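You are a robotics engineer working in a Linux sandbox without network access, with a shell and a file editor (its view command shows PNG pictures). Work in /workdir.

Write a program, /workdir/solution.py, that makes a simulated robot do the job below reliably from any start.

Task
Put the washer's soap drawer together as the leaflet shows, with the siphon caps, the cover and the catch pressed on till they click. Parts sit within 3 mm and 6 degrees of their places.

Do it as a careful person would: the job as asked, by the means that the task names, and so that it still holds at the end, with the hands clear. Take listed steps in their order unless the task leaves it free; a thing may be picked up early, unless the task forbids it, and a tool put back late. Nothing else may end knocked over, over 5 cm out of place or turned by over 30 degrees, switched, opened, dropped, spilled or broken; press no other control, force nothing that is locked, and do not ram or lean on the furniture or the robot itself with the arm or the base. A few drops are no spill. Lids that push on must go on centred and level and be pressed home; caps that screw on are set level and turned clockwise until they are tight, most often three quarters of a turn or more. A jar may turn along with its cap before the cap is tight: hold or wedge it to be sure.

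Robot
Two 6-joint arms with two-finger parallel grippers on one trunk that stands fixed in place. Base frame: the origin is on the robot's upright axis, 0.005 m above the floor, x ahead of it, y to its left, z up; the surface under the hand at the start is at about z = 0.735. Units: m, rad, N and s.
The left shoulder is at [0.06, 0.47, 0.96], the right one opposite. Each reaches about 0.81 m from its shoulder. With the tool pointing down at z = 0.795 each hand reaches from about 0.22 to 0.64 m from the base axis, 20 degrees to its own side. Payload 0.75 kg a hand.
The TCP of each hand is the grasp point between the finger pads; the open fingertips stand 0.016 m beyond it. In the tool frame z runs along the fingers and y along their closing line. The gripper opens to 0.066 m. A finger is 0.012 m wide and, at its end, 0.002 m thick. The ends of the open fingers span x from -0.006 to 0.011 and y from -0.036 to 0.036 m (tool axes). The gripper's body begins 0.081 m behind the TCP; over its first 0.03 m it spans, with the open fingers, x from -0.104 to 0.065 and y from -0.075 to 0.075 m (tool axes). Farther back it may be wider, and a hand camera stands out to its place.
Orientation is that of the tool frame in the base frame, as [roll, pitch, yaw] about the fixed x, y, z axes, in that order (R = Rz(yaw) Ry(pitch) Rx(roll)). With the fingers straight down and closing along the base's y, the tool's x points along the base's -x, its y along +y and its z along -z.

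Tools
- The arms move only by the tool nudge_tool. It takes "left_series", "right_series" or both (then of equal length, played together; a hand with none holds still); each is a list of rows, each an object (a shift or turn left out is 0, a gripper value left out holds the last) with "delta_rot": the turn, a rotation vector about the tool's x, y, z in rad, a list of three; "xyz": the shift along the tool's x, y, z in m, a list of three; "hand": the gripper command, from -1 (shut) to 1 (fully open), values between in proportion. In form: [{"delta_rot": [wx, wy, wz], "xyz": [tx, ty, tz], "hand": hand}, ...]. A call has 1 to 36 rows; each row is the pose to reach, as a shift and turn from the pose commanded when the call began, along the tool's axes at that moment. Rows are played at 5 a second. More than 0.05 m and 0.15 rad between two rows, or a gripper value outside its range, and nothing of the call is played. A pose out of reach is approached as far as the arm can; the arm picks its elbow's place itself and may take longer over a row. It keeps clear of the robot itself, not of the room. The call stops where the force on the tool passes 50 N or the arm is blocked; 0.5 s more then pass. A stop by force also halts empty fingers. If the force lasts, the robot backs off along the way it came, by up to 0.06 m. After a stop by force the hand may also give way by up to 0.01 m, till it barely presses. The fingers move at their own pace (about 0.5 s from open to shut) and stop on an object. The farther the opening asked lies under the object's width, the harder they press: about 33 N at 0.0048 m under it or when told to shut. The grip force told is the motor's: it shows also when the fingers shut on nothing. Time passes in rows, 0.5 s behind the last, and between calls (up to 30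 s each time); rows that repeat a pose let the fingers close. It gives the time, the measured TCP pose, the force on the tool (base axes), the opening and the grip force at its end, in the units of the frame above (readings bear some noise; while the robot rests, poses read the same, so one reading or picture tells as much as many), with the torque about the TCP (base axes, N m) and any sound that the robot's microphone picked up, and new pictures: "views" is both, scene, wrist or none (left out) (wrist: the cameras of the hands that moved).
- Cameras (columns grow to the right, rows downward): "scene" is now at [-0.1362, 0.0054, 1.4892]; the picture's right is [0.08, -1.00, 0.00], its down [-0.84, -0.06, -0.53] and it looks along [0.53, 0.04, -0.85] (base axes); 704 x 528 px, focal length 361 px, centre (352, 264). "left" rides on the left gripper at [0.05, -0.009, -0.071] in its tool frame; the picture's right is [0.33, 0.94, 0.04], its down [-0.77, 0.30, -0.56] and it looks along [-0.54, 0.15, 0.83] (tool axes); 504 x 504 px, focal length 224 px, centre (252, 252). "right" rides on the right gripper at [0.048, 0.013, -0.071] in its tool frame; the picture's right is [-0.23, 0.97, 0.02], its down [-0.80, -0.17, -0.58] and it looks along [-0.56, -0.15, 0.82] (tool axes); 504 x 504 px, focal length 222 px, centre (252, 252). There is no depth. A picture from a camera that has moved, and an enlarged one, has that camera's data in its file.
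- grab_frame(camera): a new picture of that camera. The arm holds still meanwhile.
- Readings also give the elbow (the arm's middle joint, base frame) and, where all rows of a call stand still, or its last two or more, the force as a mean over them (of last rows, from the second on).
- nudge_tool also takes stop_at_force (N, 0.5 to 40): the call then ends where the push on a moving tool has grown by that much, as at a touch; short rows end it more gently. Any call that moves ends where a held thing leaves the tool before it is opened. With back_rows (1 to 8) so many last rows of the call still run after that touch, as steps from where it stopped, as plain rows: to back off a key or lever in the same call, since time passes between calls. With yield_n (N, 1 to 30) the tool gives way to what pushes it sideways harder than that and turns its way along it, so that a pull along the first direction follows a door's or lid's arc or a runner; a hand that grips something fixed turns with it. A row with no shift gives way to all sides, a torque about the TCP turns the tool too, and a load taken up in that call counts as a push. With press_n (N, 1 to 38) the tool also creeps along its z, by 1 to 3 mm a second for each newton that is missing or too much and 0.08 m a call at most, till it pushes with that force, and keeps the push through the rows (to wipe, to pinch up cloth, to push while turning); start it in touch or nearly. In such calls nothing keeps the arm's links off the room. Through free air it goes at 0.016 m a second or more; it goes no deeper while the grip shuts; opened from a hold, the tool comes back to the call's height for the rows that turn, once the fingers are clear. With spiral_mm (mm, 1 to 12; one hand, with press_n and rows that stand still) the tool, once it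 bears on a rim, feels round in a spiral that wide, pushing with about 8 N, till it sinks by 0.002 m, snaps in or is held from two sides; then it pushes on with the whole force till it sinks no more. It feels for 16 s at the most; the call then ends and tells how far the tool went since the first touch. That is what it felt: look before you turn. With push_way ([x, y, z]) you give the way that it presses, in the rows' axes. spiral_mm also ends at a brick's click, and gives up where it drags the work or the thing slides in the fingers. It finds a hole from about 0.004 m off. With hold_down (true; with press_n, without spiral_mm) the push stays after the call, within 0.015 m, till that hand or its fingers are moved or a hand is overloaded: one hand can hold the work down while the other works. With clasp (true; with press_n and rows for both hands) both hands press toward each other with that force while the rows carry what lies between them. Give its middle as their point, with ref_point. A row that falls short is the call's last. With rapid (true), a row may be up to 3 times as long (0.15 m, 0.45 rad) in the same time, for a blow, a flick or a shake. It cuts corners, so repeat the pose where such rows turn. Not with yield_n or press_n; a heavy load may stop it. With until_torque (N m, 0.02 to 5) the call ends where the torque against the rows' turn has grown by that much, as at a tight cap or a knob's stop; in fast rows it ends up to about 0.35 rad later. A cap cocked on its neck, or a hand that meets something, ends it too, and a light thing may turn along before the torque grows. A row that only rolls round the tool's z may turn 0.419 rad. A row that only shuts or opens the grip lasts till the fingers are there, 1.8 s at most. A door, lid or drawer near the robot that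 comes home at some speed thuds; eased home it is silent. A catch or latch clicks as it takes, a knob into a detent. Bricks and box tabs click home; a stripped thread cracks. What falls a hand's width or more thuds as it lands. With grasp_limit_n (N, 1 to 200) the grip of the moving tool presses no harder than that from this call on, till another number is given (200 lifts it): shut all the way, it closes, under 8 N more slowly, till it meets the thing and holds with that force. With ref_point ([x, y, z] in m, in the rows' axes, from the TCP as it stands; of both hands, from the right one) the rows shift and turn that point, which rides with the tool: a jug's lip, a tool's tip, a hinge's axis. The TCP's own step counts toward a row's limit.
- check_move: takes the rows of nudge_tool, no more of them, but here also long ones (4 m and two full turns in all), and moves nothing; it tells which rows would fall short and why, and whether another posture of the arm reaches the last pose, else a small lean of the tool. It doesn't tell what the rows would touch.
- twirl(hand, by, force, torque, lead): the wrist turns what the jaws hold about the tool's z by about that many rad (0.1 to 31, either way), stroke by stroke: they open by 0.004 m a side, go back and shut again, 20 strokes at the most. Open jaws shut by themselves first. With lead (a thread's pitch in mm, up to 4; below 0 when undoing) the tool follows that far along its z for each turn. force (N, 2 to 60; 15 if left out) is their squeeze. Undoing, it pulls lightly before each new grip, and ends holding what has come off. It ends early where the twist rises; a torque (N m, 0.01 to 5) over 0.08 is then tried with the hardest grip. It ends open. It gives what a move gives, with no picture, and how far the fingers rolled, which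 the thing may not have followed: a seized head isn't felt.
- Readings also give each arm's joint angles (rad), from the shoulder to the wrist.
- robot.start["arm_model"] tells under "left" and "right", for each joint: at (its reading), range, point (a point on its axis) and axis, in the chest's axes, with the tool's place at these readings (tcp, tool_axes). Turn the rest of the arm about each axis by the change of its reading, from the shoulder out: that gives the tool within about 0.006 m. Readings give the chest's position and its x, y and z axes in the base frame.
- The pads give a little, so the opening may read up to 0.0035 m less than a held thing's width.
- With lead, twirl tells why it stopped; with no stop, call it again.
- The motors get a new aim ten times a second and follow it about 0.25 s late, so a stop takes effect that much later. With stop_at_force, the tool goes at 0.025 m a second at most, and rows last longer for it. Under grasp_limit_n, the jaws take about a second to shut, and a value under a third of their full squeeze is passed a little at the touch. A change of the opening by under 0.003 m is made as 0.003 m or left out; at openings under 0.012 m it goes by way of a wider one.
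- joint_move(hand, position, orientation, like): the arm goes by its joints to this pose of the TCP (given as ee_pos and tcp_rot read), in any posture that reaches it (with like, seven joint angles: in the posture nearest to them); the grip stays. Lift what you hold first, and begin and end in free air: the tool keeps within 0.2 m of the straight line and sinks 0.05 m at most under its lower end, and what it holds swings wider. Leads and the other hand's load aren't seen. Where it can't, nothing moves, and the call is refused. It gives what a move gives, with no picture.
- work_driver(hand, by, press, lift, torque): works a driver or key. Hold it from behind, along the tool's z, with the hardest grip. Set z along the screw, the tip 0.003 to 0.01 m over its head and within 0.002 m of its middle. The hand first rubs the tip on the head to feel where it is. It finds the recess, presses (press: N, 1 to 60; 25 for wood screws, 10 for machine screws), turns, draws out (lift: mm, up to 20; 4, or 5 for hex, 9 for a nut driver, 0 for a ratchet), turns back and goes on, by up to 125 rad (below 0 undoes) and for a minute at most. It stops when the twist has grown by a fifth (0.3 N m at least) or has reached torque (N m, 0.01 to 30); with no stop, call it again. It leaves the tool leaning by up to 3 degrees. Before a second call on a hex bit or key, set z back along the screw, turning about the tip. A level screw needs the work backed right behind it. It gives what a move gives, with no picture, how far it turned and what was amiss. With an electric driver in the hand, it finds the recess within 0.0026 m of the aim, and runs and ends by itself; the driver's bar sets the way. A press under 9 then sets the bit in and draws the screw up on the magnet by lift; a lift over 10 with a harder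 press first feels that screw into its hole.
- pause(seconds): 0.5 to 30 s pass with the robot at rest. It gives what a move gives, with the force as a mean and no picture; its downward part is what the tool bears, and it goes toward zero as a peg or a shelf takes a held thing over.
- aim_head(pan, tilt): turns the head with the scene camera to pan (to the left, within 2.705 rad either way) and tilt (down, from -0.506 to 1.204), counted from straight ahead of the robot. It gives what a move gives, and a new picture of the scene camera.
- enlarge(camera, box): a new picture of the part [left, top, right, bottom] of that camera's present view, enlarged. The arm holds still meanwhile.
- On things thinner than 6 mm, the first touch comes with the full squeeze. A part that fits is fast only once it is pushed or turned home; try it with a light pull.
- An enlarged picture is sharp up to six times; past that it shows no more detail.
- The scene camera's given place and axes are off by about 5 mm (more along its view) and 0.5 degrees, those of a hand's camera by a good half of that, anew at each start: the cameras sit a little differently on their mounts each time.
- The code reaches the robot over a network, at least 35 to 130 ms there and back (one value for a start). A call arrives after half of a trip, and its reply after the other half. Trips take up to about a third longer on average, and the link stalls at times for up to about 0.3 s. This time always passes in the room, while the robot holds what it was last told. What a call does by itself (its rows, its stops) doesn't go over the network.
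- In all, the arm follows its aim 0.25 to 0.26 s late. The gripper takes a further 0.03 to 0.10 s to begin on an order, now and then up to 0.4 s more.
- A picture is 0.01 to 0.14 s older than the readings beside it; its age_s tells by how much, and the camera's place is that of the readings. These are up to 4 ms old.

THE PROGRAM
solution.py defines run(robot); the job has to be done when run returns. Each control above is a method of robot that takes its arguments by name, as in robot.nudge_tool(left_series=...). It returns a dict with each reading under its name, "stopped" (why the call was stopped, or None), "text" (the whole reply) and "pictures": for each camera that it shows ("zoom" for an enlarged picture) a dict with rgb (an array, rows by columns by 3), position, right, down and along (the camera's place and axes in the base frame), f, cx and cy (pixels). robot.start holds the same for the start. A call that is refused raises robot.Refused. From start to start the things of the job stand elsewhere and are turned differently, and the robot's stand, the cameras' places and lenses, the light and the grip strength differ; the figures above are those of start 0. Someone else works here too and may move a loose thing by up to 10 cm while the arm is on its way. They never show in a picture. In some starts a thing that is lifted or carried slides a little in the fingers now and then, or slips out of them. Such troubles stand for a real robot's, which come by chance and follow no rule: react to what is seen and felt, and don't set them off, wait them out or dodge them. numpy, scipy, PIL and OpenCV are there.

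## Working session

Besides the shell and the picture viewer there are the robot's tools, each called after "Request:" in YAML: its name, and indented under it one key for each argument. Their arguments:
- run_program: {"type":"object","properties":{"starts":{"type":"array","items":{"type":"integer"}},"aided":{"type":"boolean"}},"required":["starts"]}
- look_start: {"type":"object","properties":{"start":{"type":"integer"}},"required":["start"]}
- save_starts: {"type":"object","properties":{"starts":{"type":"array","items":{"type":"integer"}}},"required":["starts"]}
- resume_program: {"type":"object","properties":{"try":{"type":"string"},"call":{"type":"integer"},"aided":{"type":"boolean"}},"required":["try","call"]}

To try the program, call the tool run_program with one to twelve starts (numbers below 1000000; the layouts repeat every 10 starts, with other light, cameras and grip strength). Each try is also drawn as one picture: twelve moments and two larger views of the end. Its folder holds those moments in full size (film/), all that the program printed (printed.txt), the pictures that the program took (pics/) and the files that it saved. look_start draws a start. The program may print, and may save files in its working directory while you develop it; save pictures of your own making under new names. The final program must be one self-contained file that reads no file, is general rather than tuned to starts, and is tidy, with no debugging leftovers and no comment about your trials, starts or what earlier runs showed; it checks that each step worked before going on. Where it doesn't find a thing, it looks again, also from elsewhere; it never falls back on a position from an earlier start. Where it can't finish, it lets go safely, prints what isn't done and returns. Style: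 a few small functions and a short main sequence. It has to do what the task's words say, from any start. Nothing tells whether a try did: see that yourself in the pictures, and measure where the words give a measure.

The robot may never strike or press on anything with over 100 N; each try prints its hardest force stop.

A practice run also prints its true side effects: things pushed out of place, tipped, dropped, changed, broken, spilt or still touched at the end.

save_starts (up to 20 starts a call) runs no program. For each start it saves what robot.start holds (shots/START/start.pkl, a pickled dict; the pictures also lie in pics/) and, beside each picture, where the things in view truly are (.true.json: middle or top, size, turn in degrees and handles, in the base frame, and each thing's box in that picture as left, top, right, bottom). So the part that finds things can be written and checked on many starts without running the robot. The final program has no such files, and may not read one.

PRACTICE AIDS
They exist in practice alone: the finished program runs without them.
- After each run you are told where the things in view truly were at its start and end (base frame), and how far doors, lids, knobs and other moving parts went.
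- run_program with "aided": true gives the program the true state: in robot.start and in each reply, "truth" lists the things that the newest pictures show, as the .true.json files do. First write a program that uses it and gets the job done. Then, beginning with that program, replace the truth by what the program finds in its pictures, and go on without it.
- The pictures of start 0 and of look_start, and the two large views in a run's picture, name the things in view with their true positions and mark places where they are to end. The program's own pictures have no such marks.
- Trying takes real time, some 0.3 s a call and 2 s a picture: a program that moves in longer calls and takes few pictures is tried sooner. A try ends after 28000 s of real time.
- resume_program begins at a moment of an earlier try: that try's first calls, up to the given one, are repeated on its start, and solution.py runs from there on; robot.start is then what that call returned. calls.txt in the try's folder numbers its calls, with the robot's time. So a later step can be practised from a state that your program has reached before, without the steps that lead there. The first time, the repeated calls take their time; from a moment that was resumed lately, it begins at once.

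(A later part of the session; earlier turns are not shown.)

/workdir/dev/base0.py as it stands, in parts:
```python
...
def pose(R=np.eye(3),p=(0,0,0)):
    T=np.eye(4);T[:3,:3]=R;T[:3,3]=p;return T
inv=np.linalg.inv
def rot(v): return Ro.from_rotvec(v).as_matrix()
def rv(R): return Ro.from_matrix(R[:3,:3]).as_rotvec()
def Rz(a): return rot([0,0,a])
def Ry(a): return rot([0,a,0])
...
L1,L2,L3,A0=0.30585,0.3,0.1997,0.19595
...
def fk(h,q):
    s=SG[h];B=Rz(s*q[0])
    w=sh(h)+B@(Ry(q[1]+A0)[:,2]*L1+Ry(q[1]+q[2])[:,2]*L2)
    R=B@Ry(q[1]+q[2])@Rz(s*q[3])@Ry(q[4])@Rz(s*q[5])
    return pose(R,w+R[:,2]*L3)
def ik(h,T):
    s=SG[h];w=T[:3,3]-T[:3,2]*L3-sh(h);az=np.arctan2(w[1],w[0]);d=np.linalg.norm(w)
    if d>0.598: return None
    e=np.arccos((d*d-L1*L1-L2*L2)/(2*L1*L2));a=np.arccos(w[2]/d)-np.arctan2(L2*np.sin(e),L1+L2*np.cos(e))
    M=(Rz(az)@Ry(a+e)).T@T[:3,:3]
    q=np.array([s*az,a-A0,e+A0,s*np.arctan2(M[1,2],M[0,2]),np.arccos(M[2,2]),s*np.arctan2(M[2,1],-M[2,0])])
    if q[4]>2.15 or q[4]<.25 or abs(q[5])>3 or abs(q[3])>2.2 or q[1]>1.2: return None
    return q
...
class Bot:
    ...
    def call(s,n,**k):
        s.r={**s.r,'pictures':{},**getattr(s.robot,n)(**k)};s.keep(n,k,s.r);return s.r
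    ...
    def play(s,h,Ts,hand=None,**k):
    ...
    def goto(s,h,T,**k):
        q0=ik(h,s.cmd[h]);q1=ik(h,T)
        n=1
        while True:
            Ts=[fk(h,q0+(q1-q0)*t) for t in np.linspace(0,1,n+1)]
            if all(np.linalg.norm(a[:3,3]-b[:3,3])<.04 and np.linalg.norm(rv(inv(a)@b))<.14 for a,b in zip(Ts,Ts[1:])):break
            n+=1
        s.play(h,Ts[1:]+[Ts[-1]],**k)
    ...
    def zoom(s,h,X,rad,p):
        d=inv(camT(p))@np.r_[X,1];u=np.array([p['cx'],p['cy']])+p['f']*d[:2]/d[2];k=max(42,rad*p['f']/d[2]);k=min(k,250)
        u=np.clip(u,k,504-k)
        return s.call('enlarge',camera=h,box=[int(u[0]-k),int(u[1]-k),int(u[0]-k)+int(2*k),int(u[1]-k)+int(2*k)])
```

```bash
cd /workdir; python3 - <<'E'
import glob,cv2,numpy as np
f=sorted(glob.glob('runs/007_start0/pics/*zoom.png'))
g=lambda i:(255*(cv2.imread(f[i])/255.)**.55).astype(np.uint8)
cv2.imwrite('/tmp/a.png',np.vstack([np.hstack([g(i) for i in r]) for r in((0,4,13),(6,7,8))]))
E
cat > /tmp/f.py <<'E'
import sys;sys.path.insert(0,'dev')
from base0 import *
np.set_printoptions(precision=2)
def jac(h,q):
    T=fk(h,q);return np.array([np.r_[(fk(h,q+d)[:3,3]-T[:3,3]),rv(fk(h,q+d)@inv(T))]/1e-5 for d in np.eye(6)*1e-5]).T
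for run in('007_start9','007_start25'):
    log=[l for l in pickle.load(open(f'runs/{run}/log.pkl','rb')) if 'qc' in l]
    for h in('right','left'):
        L=[l for l in log if l['qc'][0]==h]
        Q=np.array([l['qc'][1] for l in L]);E=np.degrees([np.delete(l[h+'_joint angles'],2) for l in L]-Q);D=np.array([l['qc'][2] for l in L])
        tau=np.array([jac(h,q).T@np.r_[l[h+'_ft_force'],l[h+'_wrist_torque']] for q,l in zip(Q,L)])
        print(run,h,'K',np.array([np.polyfit(np.radians(E[:,j]),tau[:,j],1)[0] for j in range(6)]),'corr',np.array([np.corrcoef(E[:,j],tau[:,j])[0,1] for j in range(6)]))
        if run=='007_start9' and h=='right':
            for i in range(12):print(D[i],E[i],tau[i])
        for k in range(9 if h=='right' else 2):
            s=slice(12*k,12*k+12)
            up=np.array([E[s,j][D[s,j]>0].mean() for j in range(6)]);dn=np.array([E[s,j][D[s,j]<0].mean() for j in range(6)])
            print(' '.join(f"{Q[12*k]} mid {(up+dn)/2} half {(dn-up)/2} sd {(E[s]-np.where(D[s]>0,up,dn)).std(0)}".split()))
E
python3 /tmp/f.py
```

```text
007_start9 right K [  7.92  54.79  81.37   7.16 -35.89   1.68] corr [ 0.09  0.79  0.55  0.2  -0.19  0.22]
[1 1 1 1 1 1] [ 0.04 -0.29 -0.5  -0.21 -0.1  -0.07] [-0.25 -0.68 -0.25 -0.18  0.04 -0.01]
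[1 1 1 1 1 1] [-0.14 -0.48 -0.17 -0.11 -0.4   0.03] [-0.04 -1.06 -0.67 -0.06 -0.04 -0.02]
[1 1 1 1 1 1] [-0.07 -0.18 -0.27 -0.21 -0.04  0.16] [-0.3  -0.4   0.33 -0.13  0.29  0.01]
[1 1 1 1 1 1] [-0.17 -0.28 -0.37 -0.31 -0.14  0.17] [-0.01 -0.45 -0.21 -0.04  0.03 -0.03]
[-1 -1 -1 -1 -1 -1] [ 0.15  1.31  0.24 -0.1   0.36  0.04] [ 0.18  1.46  0.6   0.12 -0.17  0.01]
[-1 -1 -1 -1 -1 -1] [ 0.28  1.21  0.14 -0.03  0.26  0.16] [-0.16  1.76  0.99  0.03 -0.19  0.03]
[-1 -1 -1 -1 -1 -1] [ 0.15  1.02  0.12  0.07  0.07 -0.02] [ 0.1   0.21 -1.16 -0.02 -0.83 -0.02]
[-1 -1 -1 -1 -1 -1] [ 0.25  1.12  0.22 -0.11  0.17  0.08] [-0.44  1.5   1.02 -0.12  0.04  0.01]
[1 1 1 1 1 1] [-0.07 -0.69  0.13 -0.32 -0.5  -0.07] [-0.2  -0.95 -0.95 -0.13 -0.32 -0.05]
[1 1 1 1 1 1] [-0.14 -0.59  0.   -0.11 -0.51 -0.26] [ 0.16 -0.83 -0.34 -0.01  0.07 -0.04]
[1 1 1 1 1 1] [-0.07 -0.46  0.02 -0.21 -0.5  -0.07] [-0.   -0.89 -0.61 -0.03 -0.1  -0.03]
[1 1 1 1 1 1] [-0.06 -0.39 -0.08 -0.31  0.09  0.17] [-0.23 -0.24  0.58 -0.12  0.43 -0.01]
[0.86 0.38 1.6 0.04 1.29 0.86] mid [ 0.06 0.37 0.01 -0.13 -0.02 0.04] half [0.15 0.79 0.17 0.09 0.24 0.03] sd [0.06 0.14 0.17 0.08 0.19 0.12]
[ 1. 0.13 1.88 -0.34 1.23 -0.99] mid [ 0.06 0.33 -0.18 -0.14 0.16 0.23] half [ 0.2 0.64 0.4 0.19 -0. 0.21] sd [0.09 0.11 0.18 0.1 0.14 0.12]
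[ 0.47 0.59 1.34 0.23 1.26 -2.59] mid [ 0.08 0.48 -0.17 0.15 0.13 0.07] half [0.19 0.76 0.27 0.18 0.11 0.19] sd [0.08 0.1 0.15 0.12 0.13 0.06]
[0.26 0.64 1.09 0.22 1.4 0.23] mid [ 0.03 0.7 -0.05 0.53 0.18 -0.12] half [0.21 0.85 0.32 0.18 0.09 0.19] sd [0.09 0.11 0.19 0.07 0.21 0.12]
[ 0.46 0.23 1.75 0.56 1.1 -2.04] mid [ 0.06 0.36 -0.15 0.13 0.07 0.02] half [0.17 0.62 0.36 0.09 0.1 0.12] sd [0.09 0.05 0.08 0.11 0.11 0.11]
[ 1.01 0.61 1.33 -0.25 1.63 1.93] mid [ 0.01 0.66 -0.47 -0.02 0.27 0.05] half [0.2 0.85 0.35 0.09 0.11 0.21] sd [0.05 0.07 0.15 0.08 0.09 0.1 ]
[ 0.86 0.16 1.92 -0.38 0.91 0.52] mid [ 0.09 0.25 0.02 -0.05 0.1 0.15] half [0.2 0.65 0.43 0.1 0.16 0.11] sd [0.09 0.07 0.1 0.17 0.12 0.17]
[ 0.32 0.6 1.17 0.39 1.69 -2.31] mid [ 0.02 0.51 -0.18 0.31 0.07 0.15] half [0.18 0.78 0.38 0.16 0.09 0.11] sd [0.07 0.13 0.17 0.12 0.2 0.12]
[0.86 0.38 1.6 0.04 1.29 0.77] mid [ 0.16 0.69 -0.56 -0.09 0.3 0.23] half [0.19 0.84 0.2 0.11 0.25 0.1 ] sd [0.09 0.17 0.16 0.1 0.13 0.11]
007_start9 left K [  8.58  27.95 126.69   2.19  43.56   0.35] corr [0.11 0.56 0.55 0.09 0.19 0.06]
[ 0.77 0.38 1.52 -0.04 1.21 0.77] mid [-0.02 0.11 0.11 0.22 0.05 -0.23] half [0.09 0.69 0.22 0.22 0.37 0.05] sd [0.1 0.06 0.04 0.13 0.08 0.13]
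[0.43 0.41 1.52 0.02 1.5 0.67] mid [-0.16 0.22 0.23 0.63 -0.22 -0.38] half [0.14 0.68 0.22 0.21 0.11 0.2 ] sd [0.06 0.15 0.1 0.08 0.12 0.11]
007_start25 right K [  1.54  53.45  50.24   6.12 -37.2    2.94] corr [ 0.02  0.84  0.35  0.19 -0.25  0.38]
[0.86 0.38 1.6 0.04 1.29 0.86] mid [ 0.12 0.49 -0.08 -0.59 0.07 0.27] half [0.23 0.81 0.18 0.15 0.13 0.27] sd [0.08 0.07 0.08 0.09 0.12 0.11]
[ 1. 0.13 1.88 -0.34 1.23 -0.99] mid [ 0.03 0.46 0.03 -0.57 0.1 0.27] half [0.02 0.64 0.26 0.23 0.21 0.15] sd [0.06 0.1 0.05 0.1 0.07 0.13]
[ 0.47 0.59 1.34 0.23 1.26 -2.59] mid [-0.06 0.65 -0.2 -0.24 0.13 0.09] half [0.11 0.8 0.37 0.05 0.09 0.21] sd [0.07 0.1 0.17 0.1 0.16 0.11]
[0.26 0.64 1.09 0.22 1.4 0.23] mid [ 0.01 0.89 -0.58 0.05 0.47 0.1 ] half [ 0.08 0.76 0.03 0.24 -0.03 0.18] sd [0.07 0.08 0.11 0.09 0.09 0.1 ]
[ 0.46 0.23 1.75 0.56 1.1 -2.04] mid [ 0.13 0.39 -0.22 -0.48 -0.15 0.3 ] half [0.06 0.76 0.16 0.08 0.32 0.25] sd [0.05 0.08 0.12 0.14 0.12 0.11]
[ 1.01 0.61 1.33 -0.25 1.63 1.93] mid [ 0.01 0.94 -0.52 -0.44 0.36 0.12] half [0.2 0.86 0.29 0.19 0.12 0.09] sd [0.07 0.14 0.15 0.09 0.11 0.09]
[ 0.86 0.16 1.92 -0.38 0.91 0.52] mid [ 0.09 0.45 -0.16 -0.48 0.37 0.29] half [0.03 0.73 0.42 0.21 0.2 0.22] sd [0.05 0.16 0.21 0.12 0.15 0.17]
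[ 0.32 0.6 1.17 0.39 1.69 -2.31] mid [ 0.1 0.82 -0.59 -0.21 0.33 0.28] half [0.19 0.84 0.09 0.15 0.09 0.03] sd [0.05 0.1 0.13 0.12 0.11 0.1 ]
[0.86 0.38 1.6 0.04 1.29 0.77] mid [ 0.19 0.74 -0.44 -0.54 0.31 0.44] half [0.06 0.71 0.32 0.14 0.21 0.19] sd [0.07 0.05 0.11 0.08 0.14 0.18]
007_start25 left K [ 8.95 26.27 76.05  8.35 48.59  2.26] corr [0.09 0.54 0.42 0.3  0.27 0.31]
[ 0.77 0.38 1.52 -0.04 1.21 0.77] mid [-0.06 0.07 0.27 0.3 -0.02 -0.23] half [0.06 0.74 0.18 0.23 0.37 0.07] sd [0.08 0.1 0.16 0.1 0.14 0.09]
[0.43 0.41 1.52 0.02 1.5 0.67] mid [-0.2 0.28 0.03 0.72 -0.02 -0.42] half [0.09 0.78 0.39 0.21 0.28 0.11] sd [0.11 0.04 0.11 0.12 0.13 0.09]
```

View /tmp/a.png

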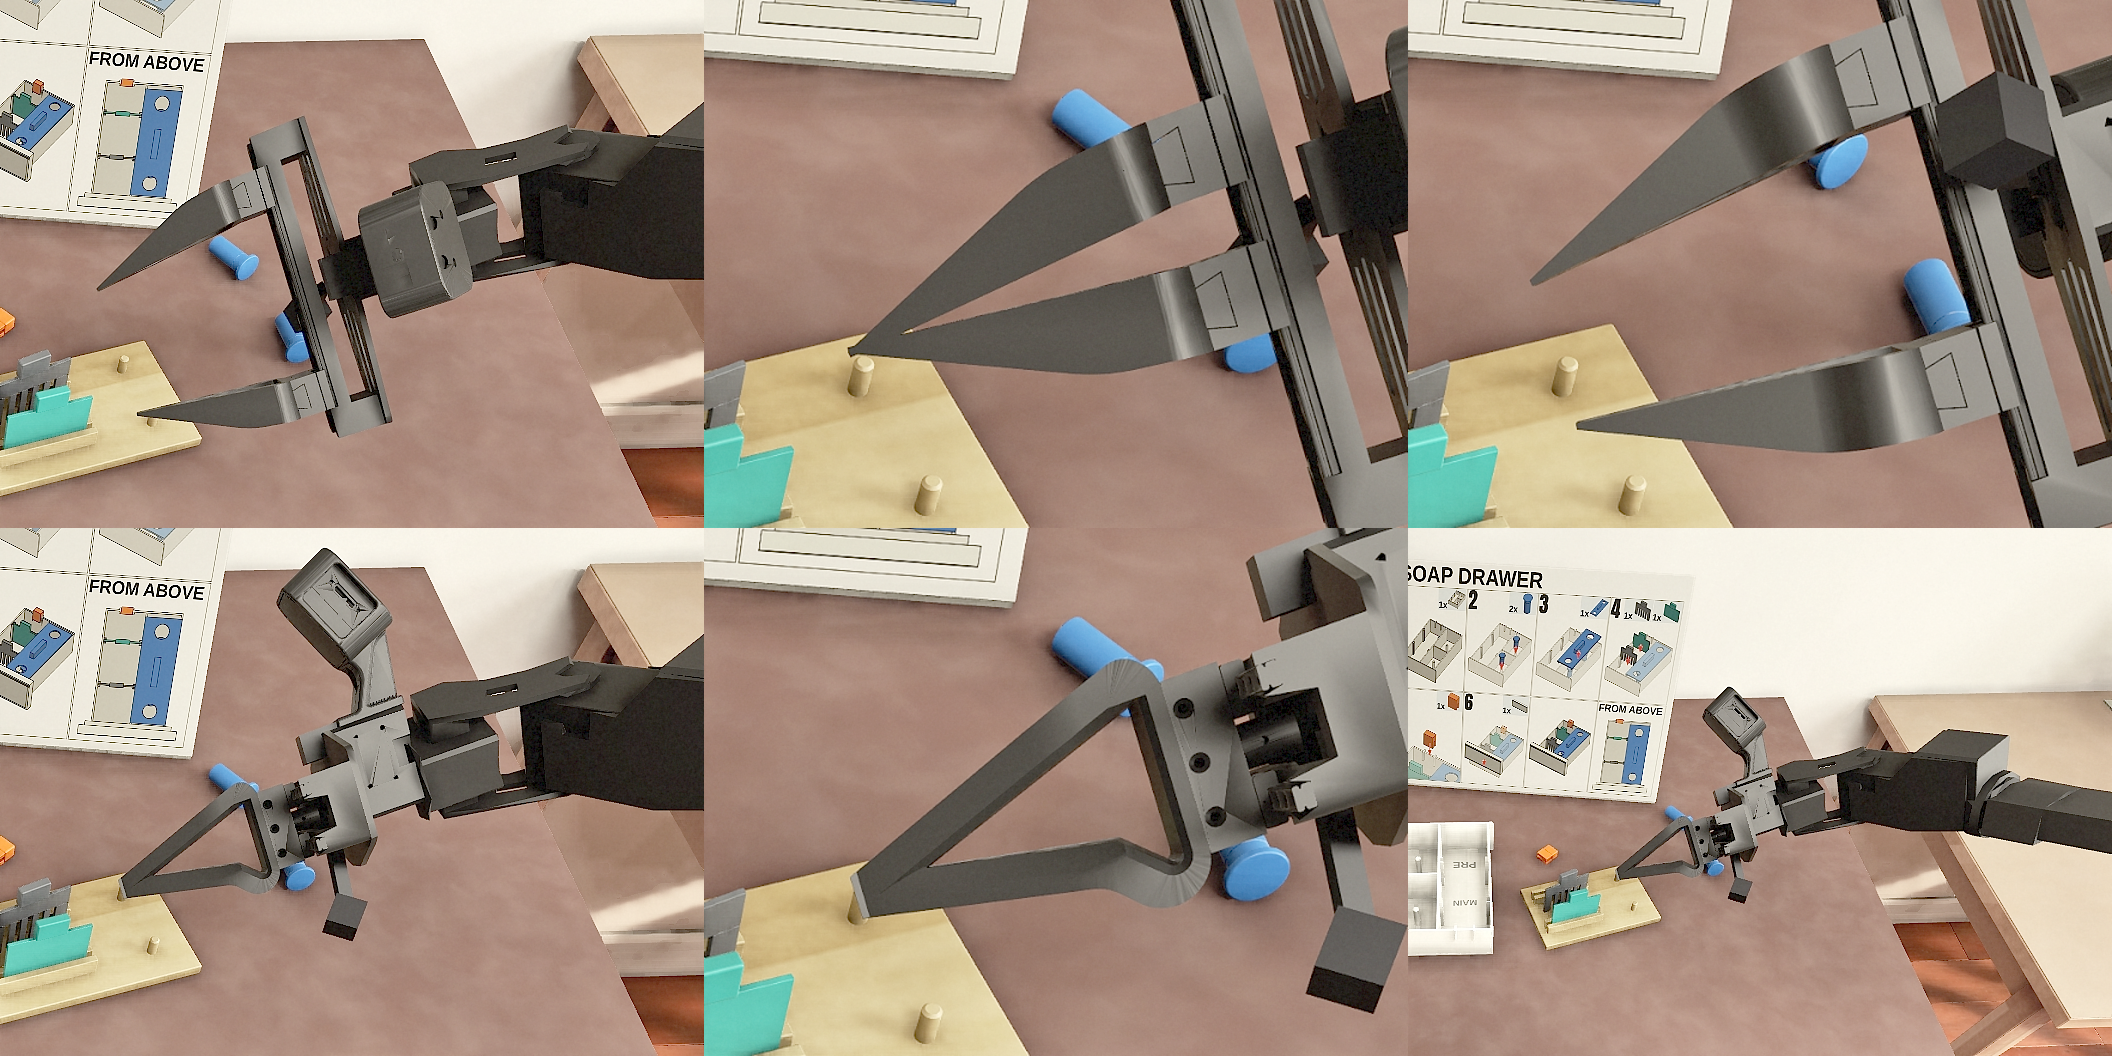

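```bash
cd /workdir; cat > /tmp/g.py <<'E'
import sys;sys.path.insert(0,'dev')
import base0 as B
from base0 import *
from scipy.optimize import least_squares
log=pickle.load(open('runs/007_start9/log.pkl','rb'))
D=[(h,np.delete(l[h+'_joint angles'],2),l[h+'_ee_pos'],l[h+'_tcp_rot']) for l in log if 'qc' in l for h in [l['qc'][0]]]
def res(x):
    B.L1,B.L2,B.L3,B.A0=x
    return np.concatenate([B.fk(h,q)[:3,3]-p for h,q,p,r in D])*1000
r=least_squares(res,[L1,L2,L3,A0]);print(r.x.round(5).tolist(),r.fun.reshape(-1,3).std(0),r.fun.reshape(-1,3).mean(0))
print(np.std([l['left_ee_pos'] for l in log[3:100]],0)*1000,np.std([l['left_tcp_rot'] for l in log[3:100]],0),np.std([l['left_ft_force'] for l in log[3:100]],0),np.std([l['left_wrist_torque'] for l in log[3:100]],0))
print(log[5]['text'][-420:]); print([k for k in log[5]])
E
python3 /tmp/g.py
cat dev/base0.py - > solution.py <<'E'
import functools;print=functools.partial(print,file=open('out.txt','w'),flush=True)
np.set_printoptions(precision=2)
H=np.radians([.17,.76,.3,.14,.15,.14])
class Arm:
    def __init__(s,b,h,gain):
        s.b,s.h=b,h;s.lead=np.zeros(6);s.gain=gain
    def q(s): return ik(s.h,s.b.T(s.h))
    def follow(s,qs,eps=.03):
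        q0=prev=s.q();sag=np.radians([0,.45,-.1,0,0,0]);lead=s.lead;A=inv(fk(s.h,q0+lead-sag));rows=[]
        for q in qs:
            d=q-prev;mv=abs(d)>np.radians(eps)
            lead=np.where(mv,np.sign(d)*H*s.gain,lead);prev=np.where(mv,q,prev)
            D=A@fk(s.h,prev+lead-sag);rows.append({'xyz':D[:3,3].tolist(),'delta_rot':rv(D).tolist()})
        s.b.call('nudge_tool',**{s.h+'_series':rows+rows[-1:]},views='none')
        q=s.q();moved=(q-q0)*np.sign(lead)>np.radians(.06)
        s.lead=np.where(moved,lead,np.clip(prev+lead-q,-H*s.gain,H*s.gain))
def run(robot):
    b=Bot(robot);rng=np.random.default_rng(0)
    b.goto('left',fk('left',np.array([-.1,-.2,1.8,0,1.5,0])),views='none')
    h='right';T0=pose(Rz(.3)@Ry(np.pi),[.4,-.06,.88]);b.goto(h,T0,views='none')
    for gain,eps in ((0,0),(.7,.03),(.9,.03),(1.05,.03),(.9,.07)):
        a=Arm(b,h,gain);E=[]
        for k in range(14):
            T=pose(p=rng.normal(size=3)*.003)@T0@pose(rot(rng.normal(size=3)*.02));e=[]
            for it in range(4):
                a.follow([ik(h,T)],eps);e.append(np.r_[(b.T(h)-T)[:3,3]*1000,np.degrees(rv(b.T(h)@inv(T)))])
            T=b.T(h)
            Ts=[pose(p=[0,0,-.002*i])@T for i in range(1,5)];a.follow([ik(h,t) for t in Ts],eps);T=Ts[-1];e.append(np.r_[(b.T(h)-T)[:3,3]*1000,np.degrees(rv(b.T(h)@inv(T)))])
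            E.append(e)
        print(gain,eps);print(np.sqrt((np.array(E)[1:]**2).mean(0)))
E
```

```text
[0.30593, 0.29992, 0.19971, 0.19629] [0.2589 0.2927 0.321 ] [-0.0119 -0.0119 -0.008 ]
[0.05   0.     0.0499] [0. 0. 0.] [0.5002 0.5053 0.4784] [0.0196 0.0234 0.0196]
: [-3.06, -0.124, 3.116]
right_ft_force: [-0.9, -2.2, 0.9]
right_wrist_torque: [0.14, -0.11, -0.02]
right_gripper_width: 0.066
right_grasp_force: 0.2
right_joint angles: [0.867, 0.379, 0.0, 1.606, 0.047, 1.3, 0.871]
right_elbow: [0.168, -0.343, 1.2171]
right joints allow a turn about the tool's z of: [2.094, -3.84]
chest position: [-0.0002, -0.0, 0.9601]
chest axes: [[1.0, 0.0, 0.0], [0.0, 1.0, 0.0], [0.0, 0.0, 1.0]]
['stopped', 'text', 'clock', 'left_ee_pos', 'left_tcp_rot', 'left_ft_force', 'left_wrist_torque', 'left_gripper_width', 'left_grasp_force', 'left_joint angles', 'left_elbow', 'right_ee_pos', 'right_tcp_rot', 'right_ft_force', 'right_wrist_torque', 'right_gripper_width', 'right_grasp_force', 'right_joint angles', 'right_elbow', 'chest position', 'chest axes', 'arm_model', "left joints allow a turn about the tool's z of", "right joints allow a turn about the tool's z of", 'call', 'args', 'pictures', 'qc']
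```

Request:
run_program:
  starts: [9,25]
  aided: true

```text
start 9: the program ran to its end; ended at 385 s after 352 calls; force stops 0; side effects: none; picture: runs/008_start9/film.png
truly, at the start (base frame, m): soap drawer shell middle [0.438, -0.07, 0.774], turned 91.0 degrees; liquid gate middle [0.544, -0.312, 0.789], turned 80.0 degrees; powder comb middle [0.605, -0.323, 0.789], turned 80.0 degrees; drawer front middle [0.624, 0.291, 0.784], turned 7.0 degrees; siphon cap middle [0.637, -0.164, 0.753], turned 22.0 degrees; siphon cap middle [0.423, -0.464, 0.753], turned -48.0 degrees; softener cover middle [0.444, 0.092, 0.755], turned -92.0 degrees; slotted board middle [0.567, -0.358, 0.755], turned -100.0 degrees
truly, at the end (base frame, m): soap drawer shell middle [0.438, -0.07, 0.774], turned 91.0 degrees; liquid gate middle [0.544, -0.312, 0.789], turned 80.0 degrees; powder comb middle [0.605, -0.323, 0.789], turned 80.0 degrees; drawer front middle [0.624, 0.291, 0.784], turned 7.0 degrees; siphon cap middle [0.637, -0.164, 0.753], turned 22.0 degrees; siphon cap middle [0.423, -0.464, 0.753], turned -48.0 degrees; softener cover middle [0.444, 0.092, 0.755], turned -92.0 degrees; slotted board middle [0.567, -0.358, 0.755], turned -100.0 degrees; leaflet middle [0.804, -0.066, 0.883], turned -88.0 degrees

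start 25: the program ran to its end; ended at 402 s after 352 calls; force stops 0; side effects: none; picture: runs/008_start25/film.png
truly, at the start (base frame, m): soap drawer shell middle [0.5, -0.073, 0.772], turned 68.0 degrees; liquid gate middle [0.338, -0.315, 0.786], turned -85.0 degrees; powder comb middle [0.413, -0.303, 0.786], turned 96.0 degrees; drawer front middle [0.528, 0.296, 0.782], turned 83.0 degrees; siphon cap middle [0.594, -0.256, 0.754], turned 12.0 degrees; siphon cap middle [0.587, -0.406, 0.754], turned 117.0 degrees; softener cover middle [0.565, 0.095, 0.756], turned -108.0 degrees; slotted board middle [0.389, -0.343, 0.756], turned -84.0 degrees
truly, at the end (base frame, m): soap drawer shell middle [0.5, -0.073, 0.772], turned 68.0 degrees; liquid gate middle [0.338, -0.315, 0.786], turned -85.0 degrees; powder comb middle [0.413, -0.303, 0.786], turned 96.0 degrees; drawer front middle [0.528, 0.296, 0.782], turned 83.0 degrees; siphon cap middle [0.594, -0.256, 0.754], turned 12.0 degrees; siphon cap middle [0.587, -0.406, 0.754], turned 117.0 degrees; softener cover middle [0.565, 0.095, 0.756], turned -108.0 degrees; slotted board middle [0.389, -0.343, 0.756], turned -84.0 degrees; leaflet middle [0.835, -0.097, 0.882], turned -94.0 degrees
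```

```bash
cd /workdir; paste runs/008_start*/out.txt
```

```text
0 0	0 0
[[1.4  1.36 9.62 0.74 0.64 0.25]	[[1.72 1.93 9.47 0.78 0.59 0.25]
 [0.81 0.89 1.64 0.23 0.21 0.1 ]	 [0.88 0.81 1.77 0.19 0.23 0.2 ]
 [0.68 0.89 1.12 0.24 0.12 0.12]	 [0.72 0.81 1.78 0.31 0.16 0.21]
 [0.9  0.82 1.92 0.23 0.16 0.15]	 [0.58 0.64 1.8  0.17 0.26 0.19]
 [1.34 1.74 6.   0.49 0.4  0.07]]	 [1.4  1.44 5.2  0.44 0.36 0.08]]
0.7 0.03	0.7 0.03
[[0.97 0.96 4.52 0.4  0.29 0.23]	[[1.27 0.84 3.87 0.37 0.39 0.22]
 [0.74 0.82 0.75 0.23 0.11 0.25]	 [0.59 0.86 1.61 0.23 0.24 0.23]
 [0.66 0.99 1.09 0.17 0.1  0.15]	 [0.77 0.37 1.27 0.14 0.16 0.16]
 [1.   0.8  2.01 0.24 0.19 0.12]	 [0.83 0.58 1.5  0.17 0.21 0.14]
 [0.75 1.08 3.29 0.28 0.27 0.17]]	 [1.24 0.99 4.41 0.36 0.42 0.08]]
0.9 0.03	0.9 0.03
[[1.2  0.98 2.71 0.4  0.27 0.22]	[[1.08 1.38 3.18 0.4  0.37 0.19]
 [1.07 0.98 1.6  0.25 0.14 0.16]	 [0.8  0.63 1.36 0.21 0.23 0.14]
 [0.94 0.74 1.79 0.14 0.17 0.16]	 [0.65 0.78 1.14 0.18 0.2  0.17]
 [1.18 1.13 1.   0.25 0.19 0.13]	 [0.94 0.64 1.16 0.24 0.24 0.14]
 [0.82 0.98 3.5  0.31 0.31 0.11]]	 [0.62 0.98 3.08 0.35 0.21 0.15]]
1.05 0.03	1.05 0.03
[[1.48 1.37 1.41 0.27 0.19 0.22]	[[1.23 1.03 1.45 0.3  0.23 0.13]
 [1.78 1.52 1.28 0.17 0.18 0.24]	 [1.12 1.26 0.86 0.15 0.19 0.14]
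 [1.23 1.19 0.79 0.2  0.21 0.2 ]	 [0.98 1.16 1.13 0.27 0.21 0.15]
 [1.12 1.18 1.11 0.17 0.18 0.2 ]	 [0.63 0.88 0.93 0.25 0.21 0.12]
 [0.72 0.55 1.22 0.17 0.18 0.18]]	 [0.71 0.97 1.54 0.23 0.2  0.11]]
0.9 0.07	0.9 0.07
[[1.14 1.23 1.98 0.27 0.26 0.29]	[[0.98 1.08 3.05 0.35 0.27 0.28]
 [1.3  1.17 1.55 0.2  0.14 0.27]	 [1.06 0.68 1.24 0.22 0.24 0.17]
 [0.88 0.45 1.06 0.14 0.15 0.16]	 [0.52 0.83 1.63 0.17 0.19 0.13]
 [0.85 0.8  1.9  0.22 0.19 0.19]	 [0.75 0.69 0.74 0.2  0.22 0.22]
 [0.92 0.89 2.29 0.31 0.28 0.1 ]]	 [0.77 0.72 2.71 0.32 0.32 0.23]]
```

```bash
cd /workdir; cat dev/base0.py - > solution.py <<'E'
import functools;print=functools.partial(print,file=open('out.txt','w'),flush=True)
np.set_printoptions(precision=2)
def run(robot):
    b=Bot(robot);rng=np.random.default_rng(0)
    b.goto('left',fk('left',np.array([-.1,-.2,1.8,0,1.5,0])),views='none')
    h='right';T0=pose(Rz(.3)@Ry(np.pi),[.4,-.06,.88]);b.goto(h,T0,views='none')
    q=ik(h,T0)
    for j,st in ((0,.04),(4,.05),(2,.06),(3,.05)):
        q0=ik(h,b.T(h));O=[]
        for s in [1]*14+[-1]*24:
            q[j]+=np.radians(st*s);b.play(h,[fk(h,q)]*2,views='none');O.append(np.degrees(ik(h,b.T(h))-q0))
        print(j,st)
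        for k in range(6):
            o=(np.array(O)[:,k]*100).round().astype(int)
            if np.ptp(o)>7 or k==j:print('  ',k,*o)
    # settling in time
    for j in(0,1,2,3,4):
      for s in(1,-1):
        q0=ik(h,b.T(h));q[j]+=np.radians(s*(2.5 if j==1 else 1));O=[]
        for i in range(4):
            b.play(h,[fk(h,q)],views='none');O.append(np.degrees(ik(h,b.T(h))-q0))
        print(j,s,np.array(O)[:,j],O[-1])
E
```

```text
(no output)
```

Request:
run_program:
  starts: [9]
  aided: true

```text
start 9: the program ran to its end; ended at 183 s after 194 calls; force stops 0; side effects: none; picture: runs/009_start9/film.png
truly, at the start (base frame, m): soap drawer shell middle [0.438, -0.07, 0.774], turned 91.0 degrees; liquid gate middle [0.544, -0.312, 0.789], turned 80.0 degrees; powder comb middle [0.605, -0.323, 0.789], turned 80.0 degrees; drawer front middle [0.624, 0.291, 0.784], turned 7.0 degrees; siphon cap middle [0.637, -0.164, 0.753], turned 22.0 degrees; siphon cap middle [0.423, -0.464, 0.753], turned -48.0 degrees; softener cover middle [0.444, 0.092, 0.755], turned -92.0 degrees; slotted board middle [0.567, -0.358, 0.755], turned -100.0 degrees
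truly, at the end (base frame, m): soap drawer shell middle [0.438, -0.07, 0.774], turned 91.0 degrees; liquid gate middle [0.544, -0.312, 0.789], turned 80.0 degrees; powder comb middle [0.605, -0.323, 0.789], turned 80.0 degrees; drawer front middle [0.624, 0.291, 0.784], turned 7.0 degrees; siphon cap middle [0.637, -0.164, 0.753], turned 22.0 degrees; siphon cap middle [0.423, -0.464, 0.753], turned -48.0 degrees; softener cover middle [0.444, 0.092, 0.755], turned -92.0 degrees; slotted board middle [0.567, -0.358, 0.755], turned -100.0 degrees; leaflet middle [0.804, -0.066, 0.883], turned -88.0 degrees
```

```bash
cd /workdir; paste runs/009_start*/out.txt
```

```text
0 0.04
   0 0 0 0 0 0 9 18 15 15 30 32 45 45 47 48 48 48 48 48 48 45 45 47 47 47 36 36 36 25 25 25 10 8 8 6 -9 -9 -9
   1 15 21 21 21 21 20 18 42 42 47 42 50 50 50 50 50 50 50 50 50 53 53 49 49 49 44 44 44 46 46 46 46 46 46 46 50 50 50
   2 -14 -27 -27 -27 -27 -26 -19 -45 -45 -54 -45 -59 -59 -60 -61 -60 -60 -60 -60 -60 -66 -66 -59 -59 -59 -47 -47 -47 -50 -50 -50 -55 -55 -55 -54 -55 -55 -55
   3 7 7 7 7 7 3 3 3 3 4 -3 0 0 0 0 0 0 0 0 0 6 6 3 3 3 3 3 3 -2 -2 -2 11 11 11 11 10 10 10
   4 -12 -5 -5 -5 -5 -11 -15 -13 -13 -30 -43 -45 -45 -45 -43 -45 -45 -45 -45 -45 -31 -31 -39 -39 -39 -47 -47 -47 -42 -42 -42 -19 -19 -19 -19 -21 -21 -21
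   5 -2 -2 -2 -2 -2 -3 5 3 3 1 4 5 5 7 8 8 8 8 8 8 4 4 -6 -6 -6 -16 -16 -16 -3 -3 -3 -10 -12 -12 -13 -12 -12 -12
4 0.05
   0 0 0 0 -2 -2 1 1 2 1 1 0 0 -2 -2 -2 -2 -2 -2 -1 -1 -2 -5 -3 1 0 0 1 -7 -7 -7 -6 -6 -6 -7 -7 -8 -8 -8
   1 0 0 0 0 0 -2 -2 22 20 20 20 20 20 20 20 20 20 20 21 21 20 27 21 23 21 21 23 16 16 16 30 30 30 32 32 24 24 24
   2 0 0 0 1 1 3 3 -42 -39 -39 -38 -38 -38 -38 -38 -38 -38 -38 -39 -39 -39 -66 -51 -54 -51 -51 -54 -47 -47 -47 -50 -50 -50 -53 -53 -40 -40 -40
   3 0 0 0 0 0 -6 -6 -7 -7 -7 -7 -7 -7 -7 -7 -7 -7 -7 -12 -12 -12 -7 -7 -16 -16 -16 -16 -7 -7 -7 -6 -6 -6 -6 -6 -3 -3 -3
   4 0 0 0 0 0 -11 -11 72 71 71 71 71 70 70 70 70 70 70 74 74 74 92 40 48 47 47 48 8 8 8 10 10 10 11 11 -44 -44 -44
   5 0 0 0 -2 -2 2 2 3 3 3 1 1 0 0 0 0 0 0 2 2 0 -3 22 27 27 27 27 11 11 11 13 13 13 12 12 10 10 10
2 0.06
   1 -1 -6 -2 -6 -6 -6 1 1 1 1 -4 -7 -7 -7 -7 -7 -5 5 5 3 3 -9 -9 -9 -7 -3 -3 -5 1 5 1 1 1 1 -1 -1 1 1
   2 4 19 16 44 44 44 73 73 73 73 102 108 108 108 108 108 103 84 84 76 76 94 94 94 89 82 82 79 20 13 8 8 8 8 -19 -19 -23 -23
   3 0 -10 -3 -3 -3 -3 -4 -4 -4 -4 -6 -6 -6 -6 -6 -6 0 -10 -10 -4 -4 -9 -9 -9 -2 -6 -6 -6 -4 -10 0 0 0 0 -8 -8 -8 -8
   4 -3 -6 1 -22 -22 -22 -37 -37 -37 -37 -32 -35 -35 -35 -35 -35 -23 14 14 33 33 -45 -45 -45 -33 -13 -13 -9 16 9 12 12 12 12 19 19 20 20
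   5 -1 6 2 2 2 2 1 0 0 0 4 4 4 4 4 4 -1 9 9 7 7 3 3 3 -1 2 2 2 1 5 -1 -1 -1 -1 2 2 2 2
3 0.05
   1 0 -1 1 1 1 1 1 1 3 3 3 3 3 3 3 3 2 2 -2 -2 -2 -2 -2 -2 -2 -5 -5 -5 -5 -5 -3 -3 -5 -5 -3 1 1 1
   2 0 -1 -4 -4 -4 -4 -4 -4 -9 -9 -9 -9 -9 -9 -9 -9 -7 -7 3 3 3 3 3 3 3 9 10 10 10 10 7 7 9 9 7 -27 -27 -27
   3 0 0 0 0 0 0 0 0 39 39 39 39 39 39 39 39 43 43 46 46 46 46 46 46 46 -6 -6 -6 -6 -6 -6 -6 -6 -6 -6 -47 -47 -47
   4 0 2 3 3 3 3 3 3 2 2 2 2 2 2 2 2 -15 -15 -36 -36 -36 -36 -36 -36 -36 -55 -56 -56 -56 -56 -54 -54 -55 -55 -54 1 1 1
   5 0 0 -1 -1 -1 -1 -1 -1 3 3 3 3 3 3 3 3 1 1 -1 -1 -1 -1 -1 -1 -1 15 13 13 13 13 14 14 15 15 14 22 33 33
0 1 [1.03 1.05 1.05 1.05] [ 1.05 -0.06  0.09 -0.04 -0.21 -0.03]
0 -1 [-0.82 -0.84 -0.84 -0.84] [-0.84  0.    0.13  0.03 -0.09 -0.16]
1 1 [1.78 1.82 1.82 1.82] [-0.03  1.82 -0.05  0.01 -0.07 -0.02]
1 -1 [-0.3  -0.35 -0.35 -0.35] [ 0.04 -0.35  0.03 -0.06  0.02  0.06]
2 1 [0.57 0.49 0.49 0.49] [-0.02 -0.23  0.49  0.06  0.25 -0.04]
2 -1 [-0.37 -0.41 -0.42 -0.42] [ 0.01 -0.03 -0.42 -0.01  0.12  0.02]
3 1 [0.81 0.81 0.81 0.81] [-0.03  0.02 -0.05  0.81 -0.36  0.18]
3 -1 [-0.93 -0.98 -0.98 -0.98] [ 0.01  0.01 -0.05 -0.98  0.19  0.01]
4 1 [0.6  0.73 0.73 0.73] [ 0.   -0.14  0.04 -0.    0.73 -0.01]
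4 -1 [-0.31 -0.26 -0.26 -0.26] [-0.01 -0.04 -0.07  0.03 -0.26 -0.01]
```

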